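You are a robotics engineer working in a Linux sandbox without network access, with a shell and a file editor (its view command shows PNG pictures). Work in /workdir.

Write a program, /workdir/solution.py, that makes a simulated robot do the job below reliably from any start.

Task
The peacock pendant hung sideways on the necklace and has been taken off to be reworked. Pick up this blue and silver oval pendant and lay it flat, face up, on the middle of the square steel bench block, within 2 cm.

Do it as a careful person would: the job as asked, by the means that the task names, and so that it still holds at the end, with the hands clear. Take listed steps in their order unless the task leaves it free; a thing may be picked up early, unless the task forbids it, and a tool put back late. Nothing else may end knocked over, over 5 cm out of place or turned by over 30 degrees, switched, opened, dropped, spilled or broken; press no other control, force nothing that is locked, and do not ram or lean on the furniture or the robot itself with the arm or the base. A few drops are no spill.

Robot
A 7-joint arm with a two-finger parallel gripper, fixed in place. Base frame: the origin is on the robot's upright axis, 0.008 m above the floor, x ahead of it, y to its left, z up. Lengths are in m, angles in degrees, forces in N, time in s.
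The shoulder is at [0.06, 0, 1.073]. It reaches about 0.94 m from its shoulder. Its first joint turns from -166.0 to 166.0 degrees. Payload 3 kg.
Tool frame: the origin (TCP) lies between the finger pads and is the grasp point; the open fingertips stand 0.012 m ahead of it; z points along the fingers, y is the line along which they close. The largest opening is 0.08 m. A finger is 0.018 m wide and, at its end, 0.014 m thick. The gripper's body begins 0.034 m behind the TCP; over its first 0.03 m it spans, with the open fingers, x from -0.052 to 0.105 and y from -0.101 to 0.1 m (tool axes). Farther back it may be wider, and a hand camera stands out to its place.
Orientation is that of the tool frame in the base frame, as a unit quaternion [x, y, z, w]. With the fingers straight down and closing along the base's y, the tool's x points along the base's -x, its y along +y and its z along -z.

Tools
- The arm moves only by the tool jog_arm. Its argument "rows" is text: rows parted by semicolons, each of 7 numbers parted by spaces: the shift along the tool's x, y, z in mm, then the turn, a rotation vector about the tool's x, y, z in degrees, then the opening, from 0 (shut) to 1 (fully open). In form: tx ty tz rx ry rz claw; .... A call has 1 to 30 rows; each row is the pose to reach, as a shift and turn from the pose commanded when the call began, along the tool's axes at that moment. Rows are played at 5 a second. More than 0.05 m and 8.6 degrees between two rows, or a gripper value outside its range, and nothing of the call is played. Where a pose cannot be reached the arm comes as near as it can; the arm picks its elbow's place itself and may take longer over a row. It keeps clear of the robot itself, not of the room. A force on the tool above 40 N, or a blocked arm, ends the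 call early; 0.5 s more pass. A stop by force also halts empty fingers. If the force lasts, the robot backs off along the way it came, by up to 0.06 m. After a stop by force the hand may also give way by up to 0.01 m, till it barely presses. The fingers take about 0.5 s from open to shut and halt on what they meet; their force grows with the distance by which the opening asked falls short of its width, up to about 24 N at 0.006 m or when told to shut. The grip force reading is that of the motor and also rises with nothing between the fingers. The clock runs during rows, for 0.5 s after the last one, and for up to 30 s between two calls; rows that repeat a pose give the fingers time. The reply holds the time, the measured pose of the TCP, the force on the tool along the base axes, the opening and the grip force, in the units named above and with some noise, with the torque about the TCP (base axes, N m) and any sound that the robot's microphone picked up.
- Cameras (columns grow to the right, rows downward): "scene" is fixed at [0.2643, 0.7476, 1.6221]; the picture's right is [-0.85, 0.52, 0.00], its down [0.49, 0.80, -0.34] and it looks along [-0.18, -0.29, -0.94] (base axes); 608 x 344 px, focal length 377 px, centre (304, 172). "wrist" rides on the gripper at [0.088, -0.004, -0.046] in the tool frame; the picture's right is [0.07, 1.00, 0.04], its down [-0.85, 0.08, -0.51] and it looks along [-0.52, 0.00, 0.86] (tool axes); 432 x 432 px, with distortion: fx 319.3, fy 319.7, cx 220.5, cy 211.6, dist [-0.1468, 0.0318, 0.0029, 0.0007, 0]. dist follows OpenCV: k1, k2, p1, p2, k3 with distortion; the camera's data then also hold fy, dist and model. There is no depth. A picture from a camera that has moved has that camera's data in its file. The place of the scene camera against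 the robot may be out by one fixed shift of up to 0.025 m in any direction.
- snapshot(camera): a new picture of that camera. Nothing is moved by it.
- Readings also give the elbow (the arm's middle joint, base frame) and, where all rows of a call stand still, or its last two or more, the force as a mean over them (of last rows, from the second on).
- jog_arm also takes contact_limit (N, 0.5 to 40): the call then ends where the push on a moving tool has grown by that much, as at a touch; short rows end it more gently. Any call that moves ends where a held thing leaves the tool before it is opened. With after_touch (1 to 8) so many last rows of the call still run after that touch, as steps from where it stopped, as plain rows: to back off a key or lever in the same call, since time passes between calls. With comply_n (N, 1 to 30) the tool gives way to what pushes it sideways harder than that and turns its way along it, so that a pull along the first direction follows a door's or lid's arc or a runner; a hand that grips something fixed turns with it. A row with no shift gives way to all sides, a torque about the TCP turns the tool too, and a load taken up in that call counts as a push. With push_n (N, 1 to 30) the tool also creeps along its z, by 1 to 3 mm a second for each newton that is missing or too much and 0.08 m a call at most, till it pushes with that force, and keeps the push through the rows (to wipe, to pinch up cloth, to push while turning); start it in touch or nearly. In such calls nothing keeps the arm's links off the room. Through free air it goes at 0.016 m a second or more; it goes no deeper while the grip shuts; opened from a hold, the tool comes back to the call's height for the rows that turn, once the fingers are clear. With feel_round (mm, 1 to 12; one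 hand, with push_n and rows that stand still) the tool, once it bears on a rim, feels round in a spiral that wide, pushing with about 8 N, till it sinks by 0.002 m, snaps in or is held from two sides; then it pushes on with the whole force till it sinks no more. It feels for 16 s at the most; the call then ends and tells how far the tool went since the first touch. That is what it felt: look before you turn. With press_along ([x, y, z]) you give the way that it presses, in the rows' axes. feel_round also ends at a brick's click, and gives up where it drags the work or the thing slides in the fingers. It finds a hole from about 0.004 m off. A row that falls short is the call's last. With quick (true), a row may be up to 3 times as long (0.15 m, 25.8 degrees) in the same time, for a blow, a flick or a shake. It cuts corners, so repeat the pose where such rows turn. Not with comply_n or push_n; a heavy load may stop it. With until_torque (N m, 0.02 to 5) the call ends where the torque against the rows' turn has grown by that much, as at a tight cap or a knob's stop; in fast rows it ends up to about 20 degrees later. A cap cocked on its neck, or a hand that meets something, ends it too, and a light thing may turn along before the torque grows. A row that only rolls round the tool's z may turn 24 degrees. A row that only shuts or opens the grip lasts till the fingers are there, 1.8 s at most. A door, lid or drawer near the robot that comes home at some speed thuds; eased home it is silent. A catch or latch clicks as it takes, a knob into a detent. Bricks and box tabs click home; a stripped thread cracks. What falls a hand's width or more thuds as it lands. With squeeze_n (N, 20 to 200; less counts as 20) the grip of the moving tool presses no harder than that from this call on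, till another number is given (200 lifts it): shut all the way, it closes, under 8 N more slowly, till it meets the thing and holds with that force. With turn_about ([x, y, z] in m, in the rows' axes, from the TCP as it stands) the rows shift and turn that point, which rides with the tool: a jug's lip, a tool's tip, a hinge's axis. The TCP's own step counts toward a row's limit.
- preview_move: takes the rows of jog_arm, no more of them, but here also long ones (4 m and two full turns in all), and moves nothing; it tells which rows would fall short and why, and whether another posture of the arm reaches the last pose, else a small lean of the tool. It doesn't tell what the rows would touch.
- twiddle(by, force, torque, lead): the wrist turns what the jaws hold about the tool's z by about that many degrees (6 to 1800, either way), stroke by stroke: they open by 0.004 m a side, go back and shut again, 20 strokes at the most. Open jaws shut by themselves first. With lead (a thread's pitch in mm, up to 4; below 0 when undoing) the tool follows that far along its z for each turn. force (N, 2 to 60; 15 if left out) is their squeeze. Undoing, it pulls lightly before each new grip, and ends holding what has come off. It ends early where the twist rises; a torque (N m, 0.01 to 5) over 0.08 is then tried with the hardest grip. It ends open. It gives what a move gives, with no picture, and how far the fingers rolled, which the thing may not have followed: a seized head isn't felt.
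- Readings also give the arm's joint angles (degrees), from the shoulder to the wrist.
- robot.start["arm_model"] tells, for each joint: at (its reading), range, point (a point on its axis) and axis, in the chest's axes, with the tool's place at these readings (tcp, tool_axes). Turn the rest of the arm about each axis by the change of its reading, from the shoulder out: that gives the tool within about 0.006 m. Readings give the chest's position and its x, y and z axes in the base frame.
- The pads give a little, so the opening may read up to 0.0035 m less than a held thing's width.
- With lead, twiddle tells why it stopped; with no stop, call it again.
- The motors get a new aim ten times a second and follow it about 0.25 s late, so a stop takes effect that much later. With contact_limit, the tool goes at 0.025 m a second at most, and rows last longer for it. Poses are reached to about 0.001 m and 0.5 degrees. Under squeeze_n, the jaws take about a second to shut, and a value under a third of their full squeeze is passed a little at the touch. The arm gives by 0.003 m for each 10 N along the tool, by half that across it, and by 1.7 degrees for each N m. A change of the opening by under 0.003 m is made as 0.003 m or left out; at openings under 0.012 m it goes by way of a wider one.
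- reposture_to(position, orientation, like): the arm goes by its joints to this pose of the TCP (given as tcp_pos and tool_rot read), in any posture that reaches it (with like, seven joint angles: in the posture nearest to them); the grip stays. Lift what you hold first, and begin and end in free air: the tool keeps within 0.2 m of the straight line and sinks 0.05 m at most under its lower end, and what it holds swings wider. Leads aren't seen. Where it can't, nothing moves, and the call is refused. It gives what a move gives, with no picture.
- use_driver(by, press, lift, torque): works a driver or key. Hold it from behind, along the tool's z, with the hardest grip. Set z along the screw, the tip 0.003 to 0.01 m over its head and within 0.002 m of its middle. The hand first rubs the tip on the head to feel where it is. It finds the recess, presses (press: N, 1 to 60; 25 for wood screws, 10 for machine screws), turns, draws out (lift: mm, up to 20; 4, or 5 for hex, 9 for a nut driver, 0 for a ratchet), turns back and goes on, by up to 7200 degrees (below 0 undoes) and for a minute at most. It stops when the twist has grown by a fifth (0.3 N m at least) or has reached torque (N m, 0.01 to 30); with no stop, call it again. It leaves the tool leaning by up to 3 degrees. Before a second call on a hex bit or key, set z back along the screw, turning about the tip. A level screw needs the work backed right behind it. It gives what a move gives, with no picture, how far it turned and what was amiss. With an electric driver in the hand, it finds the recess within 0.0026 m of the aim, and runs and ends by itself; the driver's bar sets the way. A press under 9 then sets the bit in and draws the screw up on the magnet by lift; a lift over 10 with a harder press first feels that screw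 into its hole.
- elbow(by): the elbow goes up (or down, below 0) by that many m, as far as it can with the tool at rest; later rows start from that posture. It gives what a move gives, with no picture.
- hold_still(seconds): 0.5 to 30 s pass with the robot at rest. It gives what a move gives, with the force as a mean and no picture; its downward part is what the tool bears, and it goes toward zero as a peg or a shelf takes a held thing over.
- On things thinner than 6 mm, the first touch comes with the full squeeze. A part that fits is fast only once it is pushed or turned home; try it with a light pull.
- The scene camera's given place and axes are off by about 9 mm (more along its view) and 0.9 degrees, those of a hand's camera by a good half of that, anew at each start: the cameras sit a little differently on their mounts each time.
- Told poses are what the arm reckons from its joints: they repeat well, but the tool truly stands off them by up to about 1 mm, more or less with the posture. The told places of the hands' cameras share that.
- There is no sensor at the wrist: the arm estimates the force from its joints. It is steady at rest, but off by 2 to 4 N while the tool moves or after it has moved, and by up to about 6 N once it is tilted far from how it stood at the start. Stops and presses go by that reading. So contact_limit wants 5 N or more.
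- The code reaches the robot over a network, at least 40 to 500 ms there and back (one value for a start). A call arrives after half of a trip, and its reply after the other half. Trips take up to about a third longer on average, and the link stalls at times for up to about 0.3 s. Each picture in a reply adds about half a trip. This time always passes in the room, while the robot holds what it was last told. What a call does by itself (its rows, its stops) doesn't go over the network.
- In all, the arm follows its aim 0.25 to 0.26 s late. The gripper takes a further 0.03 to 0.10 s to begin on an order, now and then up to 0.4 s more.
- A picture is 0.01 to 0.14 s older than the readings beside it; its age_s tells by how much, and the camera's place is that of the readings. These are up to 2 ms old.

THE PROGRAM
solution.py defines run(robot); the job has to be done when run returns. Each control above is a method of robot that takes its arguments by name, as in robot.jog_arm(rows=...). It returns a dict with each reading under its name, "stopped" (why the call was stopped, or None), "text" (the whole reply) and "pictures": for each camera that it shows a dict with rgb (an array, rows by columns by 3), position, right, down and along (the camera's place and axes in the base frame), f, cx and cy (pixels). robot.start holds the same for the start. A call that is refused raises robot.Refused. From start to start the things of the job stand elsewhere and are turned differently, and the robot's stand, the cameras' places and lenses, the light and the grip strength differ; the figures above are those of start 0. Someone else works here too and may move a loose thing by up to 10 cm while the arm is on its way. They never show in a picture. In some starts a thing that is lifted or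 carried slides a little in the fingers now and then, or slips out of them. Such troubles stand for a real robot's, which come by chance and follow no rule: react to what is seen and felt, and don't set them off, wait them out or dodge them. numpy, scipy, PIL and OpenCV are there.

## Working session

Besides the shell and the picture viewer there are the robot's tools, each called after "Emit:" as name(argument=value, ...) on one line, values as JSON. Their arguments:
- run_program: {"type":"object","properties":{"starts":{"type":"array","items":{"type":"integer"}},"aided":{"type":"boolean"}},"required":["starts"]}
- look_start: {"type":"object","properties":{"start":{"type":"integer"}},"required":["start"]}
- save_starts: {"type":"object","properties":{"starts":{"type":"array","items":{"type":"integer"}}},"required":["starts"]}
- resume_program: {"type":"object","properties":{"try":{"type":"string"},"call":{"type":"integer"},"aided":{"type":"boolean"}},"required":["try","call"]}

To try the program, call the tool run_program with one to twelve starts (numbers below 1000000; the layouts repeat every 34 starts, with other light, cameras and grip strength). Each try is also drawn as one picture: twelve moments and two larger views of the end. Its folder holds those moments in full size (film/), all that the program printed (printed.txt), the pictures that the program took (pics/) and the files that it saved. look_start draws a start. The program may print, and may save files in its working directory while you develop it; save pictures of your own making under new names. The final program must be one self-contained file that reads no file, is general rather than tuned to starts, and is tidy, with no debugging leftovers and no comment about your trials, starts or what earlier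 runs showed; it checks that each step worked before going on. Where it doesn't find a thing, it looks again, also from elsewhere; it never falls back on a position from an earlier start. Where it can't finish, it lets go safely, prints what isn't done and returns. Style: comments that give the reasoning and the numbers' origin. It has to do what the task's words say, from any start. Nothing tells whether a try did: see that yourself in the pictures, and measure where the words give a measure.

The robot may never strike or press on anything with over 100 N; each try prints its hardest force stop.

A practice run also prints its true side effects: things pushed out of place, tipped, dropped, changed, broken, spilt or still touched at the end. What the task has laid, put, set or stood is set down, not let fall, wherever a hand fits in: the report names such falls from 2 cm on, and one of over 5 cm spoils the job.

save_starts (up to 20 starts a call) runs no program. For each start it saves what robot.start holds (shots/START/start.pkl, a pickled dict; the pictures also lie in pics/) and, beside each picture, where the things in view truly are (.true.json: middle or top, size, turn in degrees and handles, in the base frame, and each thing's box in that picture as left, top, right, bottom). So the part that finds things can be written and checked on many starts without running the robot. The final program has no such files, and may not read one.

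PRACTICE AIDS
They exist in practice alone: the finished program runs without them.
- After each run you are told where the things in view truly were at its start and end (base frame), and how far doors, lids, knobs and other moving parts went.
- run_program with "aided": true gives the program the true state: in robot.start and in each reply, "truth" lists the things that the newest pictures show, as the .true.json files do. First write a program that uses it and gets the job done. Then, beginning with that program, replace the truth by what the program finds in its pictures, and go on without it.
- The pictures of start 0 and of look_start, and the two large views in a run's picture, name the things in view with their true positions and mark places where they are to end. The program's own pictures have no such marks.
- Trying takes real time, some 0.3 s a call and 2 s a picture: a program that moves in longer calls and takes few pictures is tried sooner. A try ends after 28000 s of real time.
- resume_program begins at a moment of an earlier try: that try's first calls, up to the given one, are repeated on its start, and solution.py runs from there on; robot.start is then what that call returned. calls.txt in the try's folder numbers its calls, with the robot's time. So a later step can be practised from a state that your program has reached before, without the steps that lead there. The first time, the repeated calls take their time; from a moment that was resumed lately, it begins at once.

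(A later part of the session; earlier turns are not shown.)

```bash
cd /workdir && cat dev/main.py
```

```text
"""Lays the peacock pendant flat and face up on the middle of the steel bench block.

The scene camera only suggests where to look. The hand camera is first calibrated on the grain
of the bench, which also gives the bench's height, and then measures the block and the pendant.
The pendant is pinched by its rim where the fingers have room, carried low and set down by
touch. Each step is checked, and the job is taken up again from whatever is then seen.
"""
from dataclasses import dataclass
from itertools import combinations, product

import cv2
import numpy as np
from scipy.ndimage import map_coordinates, maximum_filter
from scipy.optimize import least_squares, minimize
from scipy.spatial.transform import Rotation

MM = 0.001

# The things' own sizes. They may differ by some percent, which the fits allow for.
STONE_AXES = (16.5 * MM, 11 * MM)  # half length and half width of the oval blue stone
RIM_HEIGHT = 4 * MM                # its widest line above what it lies on
PENDANT_LENGTH = 38 * MM           # with the silver loop and wire at its ends
PENDANT_HEIGHT = 11 * MM           # with the silver peacock on its face
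BLOCK_SIDE = 64 * MM
BLOCK_HEIGHT = 19 * MM

# The robot, from its description.
SHOULDER = np.array([0.06, 0.0])
REACH = 0.80                       # from the shoulder's axis, with the fingers straight down
FULL_OPENING = 80 * MM
TIP = 12 * MM                      # fingertips ahead of the TCP
FINGER_WIDTH = 18 * MM
FINGER_THICKNESS = 14 * MM
TOUCH = 6.0                        # N; just over the 2 to 4 N error of the force reading

# A work bench's usual height. It only aims the first pictures, which measure the true one.
USUAL_BENCH = 0.75

# Heights of the TCP over the surface that is worked on.
SEARCH_HEIGHT = 0.20               # the picture then covers the 10 cm that a thing may be moved
LOOK_HEIGHT = 0.09                 # about 2 px a mm, with the thing in the picture's middle
READY_HEIGHT = 0.045               # the fingertips still clear the tools, 3 cm at the tallest
CARRY_LIFT = 0.035                 # clears the block and the tools, and keeps any fall short


class GiveUp(Exception):
    """The job can't be finished; the text says what is missing."""


def unit(degrees):
    """Level unit vector(s) at the given heading(s)."""
    a = np.radians(degrees)
    return np.stack([np.cos(a), np.sin(a)], -1)


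def wrap(degrees, about=0.0, period=360.0):
    return about + (degrees - about + period / 2) % period - period / 2


def distance(a, b):
    return float(np.linalg.norm(np.subtract(a, b)))


def azimuth(xy):
    return float(np.degrees(np.arctan2(xy[1] - SHOULDER[1], xy[0] - SHOULDER[0])))


def pulled_in(xy, radius):
    """The place itself, or the one on the way to it that lies `radius` from the shoulder."""
    return SHOULDER + unit(azimuth(xy)) * min(radius, distance(xy, SHOULDER))


def blur(image, sigma):
    return cv2.GaussianBlur(image, (0, 0), sigma)


# ---------------------------------------------------------------- pictures

class View:
    """A picture with its camera. `mount` is the camera's true shift and turn from its told
    pose, in its own axes; `hidden` holds sets of points whose hulls cover the fingers."""

    def __init__(self, picture, mount=np.zeros(6), hidden=()):
        self.picture, self.hidden = picture, hidden
        told = np.array([picture["right"], picture["down"], picture["along"]], float).T
        self.origin = np.asarray(picture["position"]) + told @ mount[:3]
        self.axes = told @ Rotation.from_rotvec(mount[3:]).as_matrix()
        self.focal = np.array([picture["f"], picture.get("fy", picture["f"])], float)
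        self.centre = np.array([picture["cx"], picture["cy"]], float)
        self.dist = np.asarray(picture.get("dist", np.zeros(5)), float)

    def remounted(self, mount):
        return View(self.picture, mount, self.hidden)

    def project(self, points):
        c = (points - self.origin) @ self.axes
        # The clip keeps points far outside the picture from folding back into it.
        n = np.clip(c[..., :2] / np.maximum(c[..., 2:], 1e-6), -1.5, 1.5)
        x, y = n[..., 0], n[..., 1]
        k1, k2, p1, p2, k3 = self.dist
        r2 = x * x + y * y
        radial = 1 + r2 * (k1 + r2 * (k2 + r2 * k3))
        bent = np.stack([x * radial + 2 * p1 * x * y + p2 * (r2 + 2 * x * x),
                         y * radial + 2 * p2 * x * y + p1 * (r2 + 2 * y * y)], -1)
        return self.centre + self.focal * bent

    def on_plane(self, pixels, z):
        """Where the rays through these pixels meet the level plane at height z."""
        matrix = np.array([[self.focal[0], 0, self.centre[0]],
                           [0, self.focal[1], self.centre[1]], [0, 0, 1]])
        n = cv2.undistortPointsIter(np.asarray(pixels, float).reshape(-1, 1, 2), matrix, self.dist,
                                    None, None, (cv2.TERM_CRITERIA_COUNT, 20, 0))[:, 0]
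        rays = np.c_[n, np.ones(len(n))] @ self.axes.T
        return (self.origin + rays * (z - self.origin[2]) / rays[:, 2:])[:, :2]

    def aim(self, z):
        """The place at height z that lies in the picture's middle."""
        return self.on_plane(self.centre, z)[0]

    def carried_to(self, xy, z, new_z):
        """The place at height new_z that lies in line with the given one."""
        return self.origin[:2] + (xy - self.origin[:2]) * (self.origin[2] - new_z) / (self.origin[2] - z)

    def clear_pixels(self):
        clear = np.ones(self.picture["rgb"].shape[:2], np.uint8)
        for points in self.hidden:
            cv2.fillConvexPoly(clear, cv2.convexHull(self.project(points).astype(np.int32)), 0)
        return clear


class TopView:
    """A square of the level plane at height z as if seen from straight above, so that things
    have their true size and shape. Columns run along x and rows along y. Colours are
    logarithms: light, shade and colour cast then only add to them and drop out of differences."""

    def __init__(self, view, centre, half, step, z):
        self.step = step
        n = round(half / step)
        self.corner = np.asarray(centre, float) - n * step
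        ticks = np.arange(2 * n + 1) * step
        self.xy = self.corner + np.stack(np.meshgrid(ticks, ticks), -1)
        pixels = np.float32(view.project(np.dstack([self.xy, np.full(self.xy.shape[:2], z)])))
        # The slight blur and the 4 added grey levels keep the noise of dark pixels down.
        colour = np.log(blur(np.float32(view.picture["rgb"]), 0.6) + 4)
        self.colour = cv2.remap(colour, pixels, None, cv2.INTER_LINEAR, borderMode=cv2.BORDER_REPLICATE)
        self.seen = cv2.remap(view.clear_pixels(), pixels, None, cv2.INTER_NEAREST) > 0

    def sample(self, image, xy):
        cells = (np.asarray(xy) - self.corner) / self.step
        return map_coordinates(image, [cells[..., 1], cells[..., 0]], order=1, output=float)

    def shifted(self, image, offset):
        """The image's values at `offset` (in m) from each cell."""
        move = np.float32([[1, 0, -offset[0] / self.step], [0, 1, -offset[1] / self.step]])
        return cv2.warpAffine(np.float32(image), move, image.shape[::-1])

    def against_ground(self):
        """The colours less those of the ground about them: their median over 7 cm, in which
        the pendant or a tool's handle is the lesser part. OpenCV's wide median needs bytes,
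        and 45 steps for each unit of the logarithm just fit into one."""
        shrink = self.step * 21 / 0.07
        small = cv2.resize(self.colour, None, fx=shrink, fy=shrink, interpolation=cv2.INTER_AREA)
        ground = np.float32(cv2.medianBlur(np.uint8(small * 45 + 0.5), 21)) / 45
        return self.colour - cv2.resize(blur(ground, 1), self.seen.shape[::-1])

    def peaks(self, scores, headings, apart, count):
        """The best few (score, place, heading), from one map of scores for each heading."""
        best = np.max(scores, 0) * self.seen
        cells = np.argwhere((best == maximum_filter(best, round(apart / self.step))) & (best > 0))
        found = [(best[r, c], self.xy[r, c], headings[np.argmax([s[r, c] for s in scores])])
                 for r, c in cells]
        return sorted(found, key=lambda f: -f[0])[:count]


def slopes(image):
    """Slopes along x and y, per cell, less the broad part that soft shadows give."""
    sharp = blur(image, 0.7) - blur(image, 4)
    return cv2.Sobel(sharp, -1, 1, 0) / 8, cv2.Sobel(sharp, -1, 0, 1) / 8


# ---------------------------------------------------------------- the hand camera's calibration

def bench_grain(view, centre, z):
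    """The bench's fine speckle in cells of 1 mm, and the cells where nothing else shows."""
    top = TopView(view, centre, 0.13, MM, z)
    grey = top.colour.mean(2)
    grain = blur(grey, 0.8) - blur(grey, 3)
    spread = 1.5 * np.median(np.abs(grain[top.seen])) + 1e-6  # its standard deviation
    # Things stand off the plane and shadows move with the hand: their strong edges are left out.
    strong = cv2.blur(np.float32(np.abs(grain) > 4 * spread), (5, 5)) > 0.4
    bare = cv2.erode(np.uint8(top.seen & ~strong), np.ones((7, 7))) > 0
    return top, np.float32(np.clip(grain / spread, -3, 3) * bare), bare


def match_grain(first, second, search):
    """Places of 4 cm patches of speckle in one top view, and up to `search` cells off in another."""
    (top, grain, bare), (_, other, other_bare) = first, second
    other = np.pad(other, search)
    half, pairs = 20, []
    for r, c in product(range(0, len(grain) - 2 * half, half), repeat=2):
        patch = np.s_[r:r + 2 * half + 1, c:c + 2 * half + 1]
        if min(bare[patch].mean(), other_bare[patch].mean()) < 0.7:
            continue
        size = 2 * (half + search) + 1
        match = cv2.matchTemplate(other[r:r + size, c:c + size], grain[patch], cv2.TM_CCORR_NORMED)
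        _, best, _, (x, y) = cv2.minMaxLoc(match)
        # Unrelated speckle of this size correlates by about 0.25 at the most.
        if best > 0.3 and 0 < min(x, y) and max(x, y) < 2 * search:
            fine = [(a - b) / (2 * min(a - 2 * m + b, -1e-6))
                    for a, m, b in (match[y, x - 1:x + 2], match[y - 1:y + 2, x])]
            place = top.xy[r + half, c + half]
            pairs.append([place, place + (np.array([x, y]) - search + fine) * top.step])
    return np.reshape(pairs, (-1, 2, 2))


def calibrate(views, centre, z):
    """The camera's mount and the bench's height with which all views agree, or None."""
    fit = np.r_[np.zeros(6), z]
    for search in (30, 5):  # first over the whole error of the told poses, then what is left
        mounted = [view.remounted(fit[:6]) for view in views]
        grains = [bench_grain(view, centre, fit[6]) for view in mounted]
        matches = []
        for i, j in combinations(range(len(views)), 2):
            places = np.insert(match_grain(grains[i], grains[j], search), 2, fit[6], axis=2)
            if len(places) >= 8:
                matches.append((i, j, mounted[i].project(places[:, 0]), mounted[j].project(places[:, 1])))
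        if len({k for match in matches for k in match[:2]}) < len(views):
            return None

        def gaps(p):
            moved = [view.remounted(p[:6]) for view in views]
            return np.concatenate([moved[i].on_plane(a, p[6]) - moved[j].on_plane(b, p[6])
                                   for i, j, a, b in matches]).ravel() / MM

        # The mount is told to about 5 mm and 0.5 degrees; that holds what the views leave open.
        for loss in ("soft_l1", "cauchy"):
            fit = least_squares(lambda p: np.r_[gaps(p), p[:3] / (5 * MM), p[3:6] / np.radians(0.5)],
                                fit, loss=loss, x_scale=MM).x
        if abs(fit[6] - z) > 0.12:
            return None
    # The arm's own poses are good to 1 mm, so true matches agree better than that.
    return (fit[:6], fit[6]) if np.median(np.abs(gaps(fit))) < 0.7 else None


# ---------------------------------------------------------------- the block

@dataclass
class Block:
    xy: np.ndarray
    heading: float
    top: float

    def covers(self, xy, margin=0.0):
        along_sides = (np.asarray(xy) - self.xy) @ unit([self.heading, self.heading + 90]).T
        return np.abs(along_sides).max(-1) < BLOCK_SIDE / 2 + margin


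def straight_edges(gx, gy, normal):
    """How surely, 0 to 1, an edge with this normal passes each cell. Steel mirrors the room and
    may be lighter or darker than the bench, so any step counts, from some 2 % a cell."""
    across = np.linalg.norm(gx * normal[0] + gy * normal[1], axis=2)
    along = np.linalg.norm(gy * normal[0] - gx * normal[1], axis=2)
    return np.tanh(np.maximum(across - along, 0) / 0.02)


def side_points(normal, count):
    """Points along one side of the block's top, from its middle, short of the corners."""
    along = np.linspace(-0.42, 0.42, count)[:, None] * [-normal[1], normal[0]]
    return BLOCK_SIDE * (normal / 2 + along)


def find_blocks(view, centre, half, step, bench):
    """The best (score, Block): four straight edges round a mostly plain square of its size."""
    top = TopView(view, centre, half, step, bench + BLOCK_HEIGHT)
    gx, gy = slopes(top.colour)
    seen = cv2.erode(np.uint8(top.seen), np.ones((5, 5)))
    busy = np.tanh(np.linalg.norm(np.dstack([gx, gy]), axis=2) / 0.04)
    # The lower third of the values counts, so that the pendant may lie on it; the bead box's
    # compartments are square too, but full of detail.
    inner = [top.shifted(blur(busy, 2), p) for p in 0.35 * BLOCK_SIDE * unit(np.arange(0, 360, 30))]
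    busy = np.mean(np.sort(inner, 0)[:8], 0)
    headings, scores = np.arange(0, 90, 4), []
    for heading in headings:
        sides = []
        for normal in unit([heading, heading + 90]):
            edges = straight_edges(gx, gy, normal) * seen
            sides += [np.mean([top.shifted(edges, p) for p in side_points(n, 9)], 0)
                      for n in (normal, -normal)]
        scores.append((np.mean(sides, 0) + np.min(sides, 0)) / 2 - busy)
    return [(score, Block(xy, heading, bench + BLOCK_HEIGHT))
            for score, xy, heading in top.peaks(scores, headings, BLOCK_SIDE, 3)]


def block_support(view, block):
    """How well, 0 to 1, the sides that the hand leaves in view lie where they were (to 3 mm)."""
    top = TopView(view, block.xy, BLOCK_SIDE, MM, block.top)
    gx, gy = slopes(top.colour)
    seen = cv2.erode(np.float32(top.seen), np.ones((9, 9)))
    support = []
    for normal in unit(block.heading + np.arange(4) * 90):
        points = block.xy + side_points(normal, 30)
        points = points[top.sample(seen, points) > 0.99]
        if len(points) >= 10:
            edges = straight_edges(gx, gy, normal)
            support.append(max(top.sample(edges, points + normal * d * MM).mean() for d in range(-3, 4)))
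    return min(support, default=0.0)


# ---------------------------------------------------------------- the pendant

@dataclass
class Pendant:
< truncated lines 314-547 >
...old(self, out):
        """Takes the working posture towards azimuth `out`: elbow up, fingers down, 1 m high."""
        working = [out, 5, 0, 120, 0, 55, 0]
        try:
            self.take_posture(working)
        except self.robot.Refused:
            # The arm may start hooked behind the camera mast on its stand. It then swings its
            # forearm off the mast, stretches up and back, and turns round on the mast's inner side.
            joints = np.array(self.state["joint angles"], float)
            base, swung = joints[0], joints[2] + 35
            for goal in ([base, joints[1], swung, *joints[3:]], [base, -30, swung, 30, 0, 100, 45],
                         [base, -30, 0, 30, 0, 100, 45], [base, -30, 0, 130, 0, 70, 0], working):
                # In legs of 45 degrees the tool stays well within the 0.2 m that it may stray.
                for leg in np.linspace(joints, goal, int(np.abs(goal - joints).max() / 45) + 2)[1:]:
                    self.take_posture(leg)
                joints = np.array(goal, float)

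    def rise(self, height, step=0.02):
        """Straight back along the fingers."""
        count = max(int(np.ceil(height / step)), 1)
        return self.play([((0, 0, -height * (k + 1) / count), (0, 0, 0), self.opening) for k in range(count)])

    def touch_down(self, xy, z, lean=0.0):
        """Sinks towards z until it touches. True if it did. Rows of 2.5 mm keep the touch light."""
        return not self.move(xy, z, lean=lean, step=2.5 * MM, contact_limit=TOUCH)

    def set_opening(self, opening):
        """By 6 mm a row, so that the fingers meet and leave the pendant slowly."""
        steps = np.linspace(self.width, opening, int(abs(opening - self.width) / (6 * MM)) + 2)[1:]
        self.opening = opening
        return self.play([((0, 0, 0), (0, 0, 0), np.clip(w, 0, FULL_OPENING)) for w in (*steps, opening)])

    def look(self):
        """A picture by the hand camera, with the fingers and what they hold marked as hidden."""
        picture = self.robot.snapshot(camera="wrist")["pictures"]["wrist"]
        inner = self.width / 2
        # With 3 mm to spare. The fingers spread outwards on their way to the gripper's body.
        x, outer = FINGER_WIDTH / 2 + 3 * MM, inner + FINGER_THICKNESS + 3 * MM
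        finger = [*product((-x, x), (inner - 3 * MM, outer), (TIP + 3 * MM, -TIP)),
                  *product((-x, x), (outer, outer + 0.03), (-0.034,))]
        hidden = [np.array(finger) * [1, side, 1] for side in (-1, 1)]
        if self.opening == 0:
            x = PENDANT_LENGTH / 2 + 3 * MM
            hidden.append(np.array(list(product((-x, x), (-inner, inner), (0, TIP + 3 * MM)))))
        return View(picture, self.mount, [self.position + self.rotation.apply(h) for h in hidden])


# ---------------------------------------------------------------- the job

class Job:
    def __init__(self, robot):
        self.robot = robot
        self.arm = Arm(robot)
        self.scene = View(robot.start["pictures"]["scene"])
        self.bench = USUAL_BENCH
        self.block = None
        self.failed_grasps = []  # (the pendant's place, the hand's heading)

    def look_from(self, xy, z, heading=None, lean=0.0):
        """Rises first where it has to, so that it never travels among the things."""
        arm = self.arm
        safe = min(z, self.bench + LOOK_HEIGHT)
        if arm.position[2] < safe - 5 * MM:
            arm.rise(safe - arm.position[2])
        arm.move(xy, z, azimuth(xy) if heading is None else heading, lean)
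        return arm.look()

    # ---- finding things

    def scene_hints(self, thing):
        """Places within reach where the scene picture may show the thing, best first."""
        centre = self.scene.aim(self.bench)
        if thing == "block":
            places = [block.xy for _, block in find_blocks(self.scene, centre, 0.45, 2 * MM, self.bench)]
        else:
            places = [xy for _, xy, _ in guess_pendant(self.scene, centre, 0.45, self.bench, 12)]
        # The scene camera's places are out by up to 5 cm; the robot's stand fills the first 30.
        # It is aimed at the work, and 45 degrees from there the arm would be off the bench.
        return [xy for xy in places if 0.3 < distance(xy, SHOULDER) < REACH + 0.05
                and abs(wrap(azimuth(xy) - azimuth(centre))) < 45][:4]

    def places_to_look(self, thing, last_seen):
        """Where it was last seen, what the scene camera suggests, and then all the bench nearby."""
        if last_seen is not None:
            yield last_seen
        else:
            yield from self.scene_hints(thing)
        centre = self.scene.aim(self.bench)
        # A new scene picture, with the arm drawn back and to the side so that it hides little.
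        aside = SHOULDER + 0.42 * unit(azimuth(centre) + 45)
        self.look_from(aside, self.bench + SEARCH_HEIGHT)
        self.scene = View(self.robot.snapshot(camera="scene")["pictures"]["scene"])
        yield from self.scene_hints(thing)
        for radius, turns in ((0.48, range(40, -41, -20)), (0.68, range(-30, 31, 15))):
            for turn in turns:
                yield SHOULDER + radius * unit(azimuth(centre) + turn)

    def survey(self, xy):
        """A wide picture about a place. The camera looks outwards, so the hand stays short of it."""
        return self.look_from(pulled_in(xy, min(distance(xy, SHOULDER) - 0.02, REACH - 0.08)),
                              self.bench + SEARCH_HEIGHT)

    def calibrate_camera(self):
        """Five pictures of one patch of bench. A step aside gives its height roughly, a step down
        and a turn give the camera's level errors, and a lean its error in height."""
        arm = self.arm
        for hint in [*self.scene_hints("block")[:1], self.scene.aim(self.bench), *self.scene_hints("pendant")]:
            spot = pulled_in(hint, 0.58)  # where the leaning hand is still well within reach
            out = azimuth(spot)
            views = [self.look_from(spot + side * 0.025 * unit(out + 90), self.bench + 0.23, out)
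                     for side in (-1, 1)]
            rough = calibrate(views, spot, self.bench)
            if rough is None:
                continue
            z = rough[1] + 0.11
            views += [self.look_from(spot, z, out), self.look_from(spot, z, out + 110),
                      self.look_from(spot + 0.07 * unit(out + 110), z + 0.01, out + 110, lean=25)]
            arm.move(spot, z + 0.03)
            exact = calibrate(views, spot, rough[1])
            if exact is not None:
                arm.mount, self.bench = exact
                return
        raise GiveUp("the bench top could not be measured, so the pendant was left where it is")

    def block_in(self, view):
        found = find_blocks(view, view.aim(self.bench), 0.18, MM, self.bench)
        # The block's four edges score 0.4 and more; the edges of other things stay under 0.2.
        return found[0][1] if found and found[0][0] > 0.27 else None

    def locate_block(self, last_seen=None):
        for xy in self.places_to_look("block", last_seen):
            self.block = self.block_in(self.survey(xy))
            if self.block:
                return
        raise GiveUp("the bench block was not found, so the pendant is not on it")

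    def pendant_in(self, view, half=0.12):
        return find_pendant(view, view.aim(self.bench), half, self.bench, self.block)

    def locate_pendant(self, last_seen):
        for xy in self.places_to_look("pendant", last_seen):
            pendant = self.pendant_in(self.survey(xy), 0.2)
            if pendant:
                return pendant
        raise GiveUp("the pendant was not found, so it is not known to be on the block")

    # ---- handling

    def hand_heading(self, axis, xy):
        """The fingers close alike either way round: takes the way nearer to the hand's heading,
        of those that leave the last joint 40 degrees from its ends."""
        middle = azimuth(xy) + 45
        return wrap(axis, np.clip(self.arm.heading, middle - 35, middle + 35), period=180)

    def holding(self):
        # Less than this is no grip across the rim, even with the pads' 3.5 mm of give.
        return self.arm.width > 2 * STONE_AXES[1] - 5 * MM

    def line_up(self, pendant):
        """Brings the open fingers just over the pendant. Someone may move it meanwhile, so it
        has to lie the same in two pictures in a row. Gives it and the grasp, or None if lost."""
        arm = self.arm
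        for _ in range(6):
            view = self.look_from(pulled_in(pendant.xy, REACH - 0.02), pendant.ground + LOOK_HEIGHT,
                                  self.hand_heading(pendant.heading, pendant.xy))
            before, pendant = pendant, self.pendant_in(view)
            if pendant is None:
                return None
            if distance(before.xy, pendant.xy) > 0.02:
                continue
            failed = [heading - pendant.heading for xy, heading in self.failed_grasps
                      if distance(xy, pendant.xy) < 0.01]
            grasp = plan_grasp(view, pendant, self.block, failed)
            arm.opening = grasp.span + 2 * grasp.room
            heading = self.hand_heading(pendant.heading + grasp.turn, pendant.xy)
            if abs(heading - arm.heading) > 20:
                arm.move(arm.position[:2], arm.position[2], heading)
            arm.move(grasp.place(pendant), pendant.ground + READY_HEIGHT, heading, step=0.02)
            again = self.pendant_in(arm.look())
            # The two views' fits differ by up to 3 mm and 10 degrees for a pendant at rest.
            if (again and distance(again.xy, pendant.xy) < 4 * MM
                    and abs(wrap(again.heading - pendant.heading, period=180)) < 15):
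                return pendant, grasp
            pendant = again or pendant
        return None

    def pick_up(self, pendant, grasp):
        """Gives the TCP's height over the held pendant's underside, or None if it isn't held."""
        arm = self.arm
        xy, down = grasp.place(pendant), pendant.ground + TIP
        # The rim is only 4 mm up and a higher grip rolls the stone over, so the fingertips feel
        # for the ground. A touch over 3 mm early is on something else.
        arm.touch_down(xy, down - 6 * MM)
        if arm.position[2] < down + 3 * MM and distance(arm.position[:2], xy) < 3 * MM:
            touched = arm.position[2]
            arm.set_opening(0.0)
            width = arm.width
            if grasp.square and self.holding() and width < grasp.span + 3 * MM:
                return TIP + arm.position[2] - touched
            arm.set_opening(grasp.span + 2 * grasp.room)
            if not grasp.square and width < grasp.span - 4 * MM:
                return None  # the pinch has turned it, so that it can now be taken straight across
        self.failed_grasps.append((pendant.xy, arm.heading))
        return None

    def carry_to_block(self):
        """Brings the pendant over the block's middle. False if it was lost on the way."""
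        arm = self.arm
        z = self.bench + TIP + CARRY_LIFT
        arm.rise(z - arm.position[2], step=0.01)
        for _ in range(3):
            if not self.holding():
                return False
            middle = azimuth(self.block.xy) + 45
            arm.move(self.block.xy, z, np.clip(arm.heading, middle - 125, middle + 125), step=0.025)
            if not self.holding():
                return False
            if distance(arm.position[:2], self.block.xy) < 0.01 and block_support(arm.look(), self.block) > 0.4:
                return True
            # The block may have been moved. From a little higher it shows whole.
            self.block = self.block_in(self.look_from(arm.position[:2], z + 0.03, arm.heading)) or self.block
        return self.holding()

    def set_down(self, hold):
        """Lowers the pendant until the block bears it, and lets go. False if no block is felt."""
        arm = self.arm
        xy, z = self.block.xy, self.block.top + hold
        touched = arm.touch_down(xy, z - 5 * MM)
        if touched and self.holding() and arm.position[2] > z + 3 * MM:
            # Either the pendant has slid lower in the fingers, or the force reading erred.
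            touched = arm.touch_down(xy, z - 5 * MM)
        if not touched:
            return False
        self.let_go()
        return True

    def let_go(self):
        # The press is eased first: fingers that open against the block drag it along.
        self.arm.rise(1 * MM)
        self.arm.set_opening(min(max(self.arm.width, 2 * STONE_AXES[1]) + 12 * MM, FULL_OPENING))

    def inspect(self):
        """The pendant as it lies now, with the block measured anew from the same picture."""
        self.arm.opening = max(self.arm.opening, 2 * STONE_AXES[1] + 12 * MM)
        view = self.look_from(pulled_in(self.arm.position[:2], REACH - 0.02),
                              self.block.top + LOOK_HEIGHT + 0.03, self.arm.heading)
        block = self.block_in(view)
        if block:
            self.block = block
        elif block_support(view, self.block) < 0.4:
            self.locate_block(self.block.xy)
        return self.pendant_in(view)

    def in_place(self, pendant):
        # Half of the 2 cm that are allowed; the rest is left for the error of measuring.
        return (pendant.ground == self.block.top and pendant.face_up
                and distance(pendant.xy, self.block.xy) < 0.01)

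    def do(self):
        self.arm.unfold(azimuth(self.scene.aim(self.bench)))
        self.calibrate_camera()
        self.locate_block()
        pendant = last_seen = None
        for _ in range(8):
            pendant = pendant or self.locate_pendant(last_seen)
            if self.in_place(pendant):
                return
            lined_up = self.line_up(pendant)
            hold = lined_up and self.pick_up(*lined_up)
            if hold and self.carry_to_block() and not self.set_down(hold):
                raise GiveUp("no block was felt under the pendant, so it is not on it")
            last_seen = self.arm.position[:2]
            pendant = self.inspect() if hold else None
        if not (pendant and self.in_place(pendant)):
            raise GiveUp("the pendant could not be brought to the block's middle")

    def withdraw(self):
        """Puts down whatever is still held and leaves the hand well clear."""
        arm = self.arm
        if arm.opening == 0 and self.holding():
            arm.touch_down(arm.position[:2], self.bench + TIP - 5 * MM)
            self.let_go()
        z = self.bench + SEARCH_HEIGHT
        if arm.position[2] < z - 0.1:
            arm.rise(z - 0.1 - arm.position[2])
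        arm.move(pulled_in(arm.position[:2], 0.6), max(z, arm.position[2]))


def run(robot):
    job = Job(robot)
    try:
        job.do()
        print("Done: the pendant lies face up on the middle of the bench block.")
    except (GiveUp, robot.Refused) as reason:
        print(f"Not done: {reason}.")
    job.withdraw()
```

```bash
cd /workdir && cat dev/e5.py && cat dev/trace.py && cat dev/mkexp.py && ls dev runs
```

```text
LEAN=50
def run(robot):
    job=setup(robot); arm=job.arm
    def rep(tag):
        v=arm.look(); print(tag,'V%d'%v.n,np.round(arm.position,4),'w%.1f'%(arm.width/MM),arm.state['ft_force'],(arm.state['stopped'] or '')[:45],'REACH' if 'out of reach' in arm.state['text'] else '')
    b=job.block; arm.opening=0
    h=azimuth(b.xy); L=-30
    xy=b.xy+unit(h)*12*MM
    arm.move(xy,b.top+0.045,h,0); arm.move(xy,b.top+0.035,h,L); rep('leaned'); print(arm.state['joint angles'])
    arm.touch_down(xy,b.top+0.017,L); z=arm.position[2]; rep('touch %.1f'%((z-b.top)/MM))
    for d,dz in ((0,2),(4,3),(8,3),(12,4),(16,5)):
        arm.move(xy-unit(h)*d*MM,z-dz*MM,h,L,step=0.002); rep('d%d'%d)
    arm.set_opening(0.034); rep('open')
    arm.move(arm.position[:2],b.top+0.07,h,L)
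    print(job.inspect(),job.block)


# ---- development tracing (not part of the final program)
import pickle as _pk, time as _time
_LOG=open('log.txt','w'); _VIEWS=[]
np.set_printoptions(precision=4,suppress=True,linewidth=200)
def _s(x):
    if isinstance(x,View): return 'V%d'%getattr(x,'n',-1)
    if isinstance(x,(float,np.floating)): return '%.4g'%x
    if isinstance(x,(tuple,list)): return '('+','.join(_s(y) for y in x[:6])+')'
    if hasattr(x,'__dataclass_fields__'): return type(x).__name__+_s(list(x.__dict__.values()))
    if isinstance(x,(Job,Arm)): return ''
    return str(x)
def _wrap(owner,name):
    f=owner[name] if isinstance(owner,dict) else getattr(owner,name)
    def g(*a,**k):
        r=f(*a,**k); extra=''
        if name=='look': r.n=len(_VIEWS); _VIEWS.append(dict(picture=r.picture,hidden=r.hidden,mount=a[0].mount,state=a[0].state))
        if name in('play','take_posture'):
            s=a[0].state; a=(len(a[1]),); extra='t%.1f %s h%.0f w%.4f F%s %s %s'%(s['time'],s['tcp_pos'],_ARM[0].heading,s['gripper_width'],s['ft_force'],(s['stopped'] or '')[:60],'REACH' if 'out of reach' in s['text'] else '')
        print(name,_s(a) if name in('play','pendant_in','block_in','block_support') else '','->',_s(r),extra,file=_LOG,flush=True); return r
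    if isinstance(owner,dict): owner[name]=g
    else: setattr(owner,name,g)
for _n in ('calibrate','plan_grasp','block_support'): _wrap(globals(),_n)
for _n in ('play','look','take_posture'): _wrap(Arm,_n)
for _n in ('scene_hints','block_in','pendant_in','pick_up','carry_to_block','set_down','in_place'): _wrap(Job,_n)
_ARM=[]; _JOB=[]; _ji=Job.__init__
def _init(self,robot): _ji(self,robot); _ARM.append(self.arm); _JOB.append(self)
Job.__init__=_init
_run=run
def run(robot):
    try: _run(robot)
    finally: _pk.dump(dict(views=_VIEWS,bench=_JOB[0].bench,mount=_ARM[0].mount,block=_JOB[0].block and _JOB[0].block.__dict__),open('views.pkl','wb'))
import sys,pickle
run,body=sys.argv[1:3]
d=pickle.load(open('runs/'+run+'/views.pkl','rb')); b=d['block']
head='''
def setup(robot):
    robot.start['pictures']=dict(robot.start.get('pictures') or {}); robot.start['pictures'].update(robot.snapshot(camera='scene')['pictures'])
    job=Job(robot); job.bench=%r; job.arm.mount=np.array(%r); job.block=Block(np.array(%r),%r,%r); job.arm.opening=job.arm.width
    return job
'''%(float(d['bench']),d['mount'].tolist(),b['xy'].tolist(),float(b['heading']),float(b['top']))
open('solution.py','w').write(open('dev/main.py').read()+head+open(body).read()+open('dev/trace.py').read())
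dev:
aided1.py
aided2.py
aided3.py
cal.pkl
clut.py
data.py
e1.py
e2.py
e3.py
e4.py
e5.py
held.py
main.py
main_v1.py
mkexp.py
pend.pkl
summ.py
t1.py
t10.py
t11.py
t2.py
t3.py
t4.py
t5.py
t6.py
t7.py
t8.py
t9.py
trace.py
v0.py
vision.py

runs:
003_start0
004_start1
004_start2
004_start5
004_start9
005_start11
005_start14
005_start20
005_start21
005_start22
005_start25
005_start3
005_start7
006_start0
006_start1
006_start22
006_start4
007_start104
007_start105
007_start107
007_start108
007_start109
007_start110
007_start111
007_start112
007_start113
007_start114
007_start115
007_start116
011_start107
011_start109
011_start112
011_start117
011_start118
011_start119
011_start120
011_start121
011_start209
011_start8
012_start118
013_start112
013_start209
013_start255
013_start8
014_start10
015_start112
015_start209
015_start8
016_start109
017_start118
```

```bash
cd /workdir && sed -n 310,552p dev/main.py
```

```text
@dataclass
class Pendant:
    xy: np.ndarray      # the stone's middle
    ground: float       # the height of what it lies on
    heading: float      # of its long axis
    outline: float      # how much of its rim lies on the oval, 0 to 1
    blue: float         # the share of the oval that is deep blue

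    @property
    def face_up(self):
        # The silver peacock hides a good half of the face; the back is bare stone.
        return self.blue < 0.68


def oval(heading, count, scale=1.0):
    """Points round the stone's rim, from its middle, and their outward normals."""
    a, b = STONE_AXES
    t = unit(np.arange(count) * 360 / count)
    axes = unit([heading, heading + 90])
    normals = t * [b, a] / np.linalg.norm(t * [b, a], axis=1)[:, None]
    return t * [a * scale, b * scale] @ axes, normals @ axes


def in_oval(offsets, heading, a, b):
    return np.hypot(offsets @ unit(heading) / a, offsets @ unit(heading + 90) / b) < 1


def blueness(colour):
    return colour[..., 2] - (colour[..., 0] + colour[..., 1]) / 2


def stone_slopes(colour):
    """Slopes of how much a cell looks like the stone: bluer than the ground, and dark in red."""
    return slopes(np.clip(blueness(colour), 0, 0.5) + 0.6 * np.clip(-colour[..., 0], 0, 1.5))


def guess_pendant(view, centre, half, ground, count):
    """The best (score, place, heading) for a dark, bluish oval of the pendant's size."""
    top = TopView(view, centre, half, 1.5 * MM, ground + RIM_HEIGHT)
    colour = top.against_ground()
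    gx, gy = stone_slopes(colour)
    # Copper discs are as large and as dark, but red.
    tint = np.clip(0.6 + 3 * blur(blueness(colour), 4), 0.1, 1)
    # Parts of the pliers and of the robot fit the oval too, but go on beyond it.
    unlike_ground = np.minimum(np.abs(colour).max(2) / 0.5, 1)
    beyond = np.mean([top.shifted(unlike_ground, p) for p in 25 * MM * unit(np.arange(0, 360, 20))], 0)
    headings, scores = np.arange(0, 180, 20), []
    for heading in headings:
        rim = [top.shifted(np.tanh(np.maximum(-gx * n[0] - gy * n[1], 0) / 0.04), p)
               for p, n in zip(*oval(heading, 16))]
        scores.append(np.mean(rim, 0) * tint * (1 - 0.7 * beyond))
    return top.peaks(scores, headings, 30 * MM, count)


def fit_pendant(view, xy, heading, ground):
    """Fits the oval to the stone's rim near a guess, in a hand camera's picture."""
    top = TopView(view, xy, 45 * MM, 0.5 * MM, ground + RIM_HEIGHT)
    colour = blur(top.against_ground(), 1)
    blue = np.clip(blueness(colour) / 0.5, 0, 1)
    gx, gy = stone_slopes(colour)

    def outline(p):  # p: shift in mm, turn in steps of 5 degrees, size in steps of 5 %
        points, normals = oval(heading + 5 * p[2], 64, 1 + 0.05 * p[3])
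        points = points + xy + p[:2] * MM
        inward = -top.sample(gx, points) * normals[:, 0] - top.sample(gy, points) * normals[:, 1]
        spilt = top.sample(blue, points + normals * 1.5 * MM)
        return np.mean(np.tanh(np.maximum(inward, 0) / 0.06) - 0.7 * spilt)

    starts = [np.array([*p, 0.0]) for p in product(range(-4, 5, 2), range(-4, 5, 2), range(-9, 10, 3))]
    fits = [minimize(lambda p: 0.04 * p[3] ** 2 - outline(p), start, method="Nelder-Mead",
                     options={"initial_simplex": start + np.vstack([np.zeros(4), np.eye(4)]),
                              "xatol": 0.05, "fatol": 1e-3})
            for start in sorted(starts, key=outline)[-4:]]
    p = min(fits, key=lambda fit: fit.fun).x
    middle, turned = xy + p[:2] * MM, heading + 5 * p[2]
    # The stone is much darker than the bench, which the purple pliers' handles are not.
    deep_blue = (blue > 0.5) & (colour[..., 0] < -0.5)
    inside = in_oval(top.xy - middle, turned, *(0.9 * np.array(STONE_AXES)))
    return Pendant(middle, ground, turned, outline(p), deep_blue[inside].mean())


def find_pendant(view, centre, half, bench, block):
    """The pendant in a hand camera's picture, on the bench or on the block, or None."""
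    found = []
    for ground, middle, span in ((bench, centre, half), (block.top, block.xy, BLOCK_SIDE)):
        for _, xy, heading in guess_pendant(view, middle, span, ground, 4):
            on_block = block.covers(view.carried_to(xy, ground + RIM_HEIGHT, block.top + RIM_HEIGHT))
            if on_block == (ground == block.top):
                found.append(fit_pendant(view, xy, heading, ground))
    # The peacock hides up to half of the rim and, seen aslant, most of the blue.
    found = [p for p in found if p.outline > 0.3 and p.blue > 0.08]
    return max(found, key=lambda p: p.outline + min(p.blue, 0.3), default=None)


# ---------------------------------------------------------------- the grasp

@dataclass
class Grasp:
    turn: float         # of the hand from the pendant's long axis
    shift: float        # along the pads, from the pendant's middle
    room: float         # between each open finger and the pendant

    @property
    def span(self):
        """The pendant's width along the line in which the fingers close."""
        c, s = unit(self.turn)
        return 2 * float(np.hypot(STONE_AXES[1] * c, PENDANT_LENGTH / 2 * s))

    @property
    def square(self):
        """Straight across or along the stone. Taken aslant, it twists in the pads and works loose."""
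        return abs(wrap(self.turn, period=90)) <= 10

    def place(self, pendant):
        return pendant.xy + self.shift * unit(pendant.heading + self.turn)


def clutter(view, pendant, block):
    """A top view about the pendant, and its cells where something else stands."""
    top = TopView(view, pendant.xy, 0.07, MM, pendant.ground + RIM_HEIGHT)
    if pendant.ground == block.top:
        return top, np.zeros_like(top.seen)
    colour = blur(top.against_ground(), 0.8)
    tinted = np.linalg.norm(colour - colour.mean(2, keepdims=True), axis=2) > 0.15
    # Shadows are dark too, so grey things are told by their sharp edges: 6 % a mm and more.
    sharp = np.hypot(*slopes(top.colour.mean(2))) > 0.06
    taken = (tinted | sharp) & top.seen
    # The pendant itself, with 5 mm for its shadow; its top shows further from the camera than it is.
    lean = view.carried_to(pendant.xy, pendant.ground + PENDANT_HEIGHT, pendant.ground + RIM_HEIGHT) - pendant.xy
    for part, scale in ((0, 1), (0.4, 0.95), (1, 0.75)):
        taken &= ~in_oval(top.xy - pendant.xy - part * lean, pendant.heading,
                          scale * PENDANT_LENGTH / 2 + 5 * MM, scale * STONE_AXES[1] + 5 * MM)
    # A 6 mm bead covers some 28 cells; specks of under a third of that are the bench's grain.
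    _, labels, stats, _ = cv2.connectedComponentsWithStats(np.uint8(taken))
    taken &= stats[labels, cv2.CC_STAT_AREA] >= 9
    return top, taken | block.covers(top.xy, 2 * MM)


def plan_grasp(view, pendant, block, failed):
    """The grasp whose fingers come down and close over bare bench. It is best straight across
    the stone's middle with room to spare; `failed` holds the turns that didn't work here."""
    top, taken = clutter(view, pendant, block)
    cells = top.xy[taken]

    def cost(grasp):
        heading = pendant.heading + grasp.turn
        offsets = np.abs((cells - grasp.place(pendant)) @ unit([heading, heading + 90]).T)
        gaps = (offsets - [FINGER_WIDTH / 2, grasp.span / 2 + grasp.room + FINGER_THICKNESS]).max(1)
        # Each square mm under a finger counts in full, and less so up to 3 mm beside it.
        crowding = np.clip(1 - gaps / (3 * MM), 0, 1).sum()
        tried = sum(abs(wrap(grasp.turn - turn, period=180)) < 25 for turn in failed)
        awkward = 0.4 * abs(grasp.turn) + 2 * abs(grasp.shift) / MM - 0.8 * grasp.room / MM
        return crowding + awkward + 60 * tried

    # The hand is placed to about 2 mm, so 3 mm is the least room; a 4 mm shift leaves the
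    # stone's widest point well on the 18 mm pads.
    return min((Grasp(turn, shift * MM, room * MM) for turn, shift, room in
                product(range(-80, 91, 10), (0, -2, 2, -4, 4), (7, 5, 3))), key=cost)


# ---------------------------------------------------------------- the arm

def hand_rotation(heading, lean=0.0):
    """Fingers down, with the camera looking along `heading`; `lean` turns it towards straight down."""
    return Rotation.from_euler("ZY", [heading, 180 + lean], degrees=True)


def free_heading(heading, xy):
    """The same heading, counted so that a turn to it stays in the last joint's range. That joint
    reads about azimuth less heading, and the middle of its range is -45 degrees."""
    return wrap(heading, azimuth(xy) + 45)


class Arm:
    def __init__(self, robot):
        self.robot = robot
        self.state = robot.start
        self.opening = FULL_OPENING  # as last asked for
        self.mount = np.zeros(6)

    @property
    def position(self):
        return np.array(self.state["tcp_pos"])

    @property
    def rotation(self):
        return Rotation.from_quat(self.state["tool_rot"])

    @property
    def heading(self):
        x, y, _ = self.rotation.apply([0, 1, 0])
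        return free_heading(np.degrees(np.arctan2(-x, y)), self.position)

    @property
    def width(self):
        return self.state["gripper_width"]

    def play(self, rows, **options):
        """Plays rows of (shift in m, turn in degrees, opening in m). True unless it was stopped."""
        text = ";".join(" ".join(f"{v:.3f}" for v in (*np.divide(shift, MM), *turn, opening / FULL_OPENING))
                        for shift, turn, opening in rows)
        self.state = self.robot.jog_arm(rows=text, **options)
        return not self.state["stopped"]

    def move(self, xy, z, heading=None, lean=0.0, step=0.04, **options):
        """Goes in a straight line, by `step` a row. True unless it was stopped. The rows are
        reckoned from the measured pose, as a stop or the end of its reach resets the arm's aim."""
        start, goal = self.position, np.array([*xy, z])
        first = np.array([self.heading, np.degrees(np.arcsin(self.rotation.apply([1, 0, 0])[2]))])
        last = np.array([first[0] if heading is None else free_heading(heading, xy), lean])
        # Rows may turn 8.6 degrees; 20 of them at 7.5 keep a call under half a turn.
        count = int(np.ceil(max(distance(start, goal) / step, distance(first, last) / 7.5, 1)))
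        for parts in np.array_split(np.arange(1, count + 1) / count, np.ceil(count / 20)):
            here, back = self.position, self.rotation.inv()
            if parts[0] > 1 / count:
                start_gap = distance(here, start + (goal - start) * (parts[0] - 1 / count))
                if start_gap > 8 * MM:
                    return False
            rows = [(back.apply(start + (goal - start) * part - here),
                     (back * hand_rotation(*(first + (last - first) * part))).as_rotvec(degrees=True),
                     self.opening) for part in parts]
            if not self.play(rows + rows[-1:], **options):  # the repeated row lets it come to rest
                return False
        return True

    def take_posture(self, joints):
        """Goes by its joints, to the pose that the arm's model gives for these angles."""
        model = self.robot.start["arm_model"]
        tcp, tool = np.array(model["tcp"]), Rotation.from_matrix(np.transpose(model["tool_axes"]))
        for k in reversed(range(len(joints))):
            turn = Rotation.from_rotvec(np.multiply(model["axis"][k], joints[k] - model["at"][k]), degrees=True)
            tcp, tool = model["point"][k] + turn.apply(tcp - model["point"][k]), turn * tool
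        self.state = self.robot.reposture_to(position=(tcp + self.state["chest position"]).tolist(),
                                             orientation=tool.as_quat().tolist(), like=list(map(float, joints)))

    def unfold(self, out):
        """Takes the working posture towards azimuth `out`: elbow up, fingers down, 1 m high."""
        working = [out, 5, 0, 120, 0, 55, 0]
        try:
            self.take_posture(working)
        except self.robot.Refused:
            # The arm may start hooked behind the camera mast on its stand. It then swings its
```

Emit:
resume_program(try="017_start118", call=61)

```text
start 118: the program ran to its end; ended at 118 s after 22 calls; force stops 1, the hardest at 62 N; side effects: pendant tipped; pendant doesn't lie flat; picture: runs/018_start118/film.png
truly, at the start (base frame, m): peacock pendant middle [0.394, 0.417, 0.769], turned -180.0 degrees; bench block face top [0.266, 0.711, 0.782], turned -47.0 degrees; steel bench block middle [0.266, 0.711, 0.773], turned -41.0 degrees; flat-nose pliers handle middle [0.359, 0.633, 0.768], turned to -0.0 degrees (shut 17.0, open 0.0); flat-nose pliers middle [0.387, 0.608, 0.768], turned 36.0 degrees; turquoise bead middle [0.335, 0.698, 0.767], turned -22.0 degrees; copper disc middle [0.182, 0.831, 0.764], turned -37.0 degrees; copper disc middle [0.299, 0.776, 0.764], turned -67.0 degrees
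truly, at the end (base frame, m): peacock pendant middle [0.287, 0.744, 0.775], turned -169.0 degrees; bench block face top [0.265, 0.711, 0.782], turned -47.0 degrees; steel bench block middle [0.265, 0.711, 0.773], turned -41.0 degrees; turquoise bead middle [0.335, 0.698, 0.767], turned -22.0 degrees; copper disc middle [0.299, 0.776, 0.764], turned -67.0 degrees; flat-nose pliers handle middle [0.359, 0.633, 0.768], turned to -0.0 degrees (shut 17.0, open 0.0); copper disc middle [0.175, 0.796, 0.764], turned 3.0 degrees; carnelian bead middle [0.415, 0.69, 0.767], turned 4.0 degrees; flat-nose pliers middle [0.387, 0.608, 0.768], turned 36.0 degrees; copper disc middle [0.182, 0.831, 0.764], turned -37.0 degrees; caliper slide middle [0.313, 0.873, 0.77], slid to 0.022 (shut 0.0, open 0.1); large jump ring end middle [0.447, 0.725, 0.768], turned to 0.0 degrees (shut 0.0, open 35.0); digital caliper middle [0.341, 0.86, 0.768], turned -1.0 degrees; howlite bead middle [0.452, 0.766, 0.771], turned -5.0 degrees; howlite bead middle [0.452, 0.784, 0.771], turned 136.0 degrees; jasper bead middle [0.452, 0.805, 0.772], turned -5.0 degrees
truly, parts that move: flat-nose pliers handle turns from 17 (shut) to 0 (open) degrees: -0 at the start, -0 to -0 on the way, -0 at the end; caliper slide slides from 0 (shut) to 100 (open) mm: 22 at the start, 22 to 22 on the way, 22 at the end; large jump ring end turns from 0 (shut) to 35 (open) degrees: 0 at the start, 0 to 0 on the way, 0 at the end
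leaned V0 [0.2676 0.7203 0.8161] w20.0 [0.4, -1.1, -0.4]  
[78.3, 47.7, -3.2, 98.5, 14.7, 4.1, -11.3]
touch 22.7 V1 [0.2682 0.7213 0.8044] w20.0 [0.9, -0.6, -0.8] stopped in row 8: the force on the tool chang 
d0 V2 [0.2679 0.7208 0.8044] w20.0 [1.3, 0.0, 2.6]  
d4 V3 [0.2668 0.7178 0.8045] w20.0 [1.6, 2.9, 7.2]  
d8 V4 [0.2657 0.7143 0.8044] w20.0 [2.4, 3.1, 11.0]  
d12 V5 [0.2646 0.7091 0.8041] w20.2 [1.0, 2.0, 16.2]  
d16 V6 [0.2619 0.7011 0.7964] w0.0 [0.8, -2.5, 0.8] stopped in row 5: the force on the tool passe 
open V7 [0.2627 0.7024 0.7966] w33.4 [1.9, -1.0, 0.8]  
None Block(xy=array([0.2646, 0.7088]), heading=np.int64(48), top=0.7817332759474199)
```

```bash
cd /workdir && cat dev/held.py; python dev/held.py 018_start118:0,1,2,3,4,5,6,7; ls runs/018_start118 runs/018_start118/film
```

```text
import sys,pickle,re,numpy as np,cv2
sys.path.insert(0,'/workdir/dev')
import main as M
from scipy.spatial.transform import Rotation as R
out=[]
for a in sys.argv[1:]:
    run,ns=a.split(':'); d=pickle.load(open('runs/'+run+'/views.pkl','rb'))
    for n in ns.split(','):
        v=d['views'][int(n)]; V=M.View(v['picture'],v['mount']); s=v['state']
        c=V.project(np.array(s['tcp_pos'])+R.from_quat(s['tool_rot']).apply([0,0,0.008]))
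        im=cv2.getRectSubPix(v['picture']['rgb'],(140,140),tuple(map(float,c)))
        im=np.uint8(255*np.clip(im/np.percentile(im,99),0,1)**0.7)
        im=cv2.resize(im,None,fx=2.6,fy=2.6,interpolation=cv2.INTER_CUBIC)[:,:,::-1].copy()
        cv2.putText(im,run[-6:]+' V'+n+' w%.1f'%(s['gripper_width']*1e3),(5,15),0,0.5,(0,255,255)); out.append(im)
while len(out)%4: out.append(np.zeros_like(out[0]))
cv2.imwrite('/tmp/c.png',np.vstack([np.hstack(out[i:i+4]) for i in range(0,len(out),4)]))
runs/018_start118:
calls.txt
film
film.png
log.txt
pics
printed.txt
solution.py
views.pkl

runs/018_start118/film:
00_51s.png
01_56s.png
02_63s.png
03_69s.png
04_78s.png
05_84s.png
06_94s.png
07_100s.png
08_105s.png
09_112s.png
10_118s.png
11_118s.png
```

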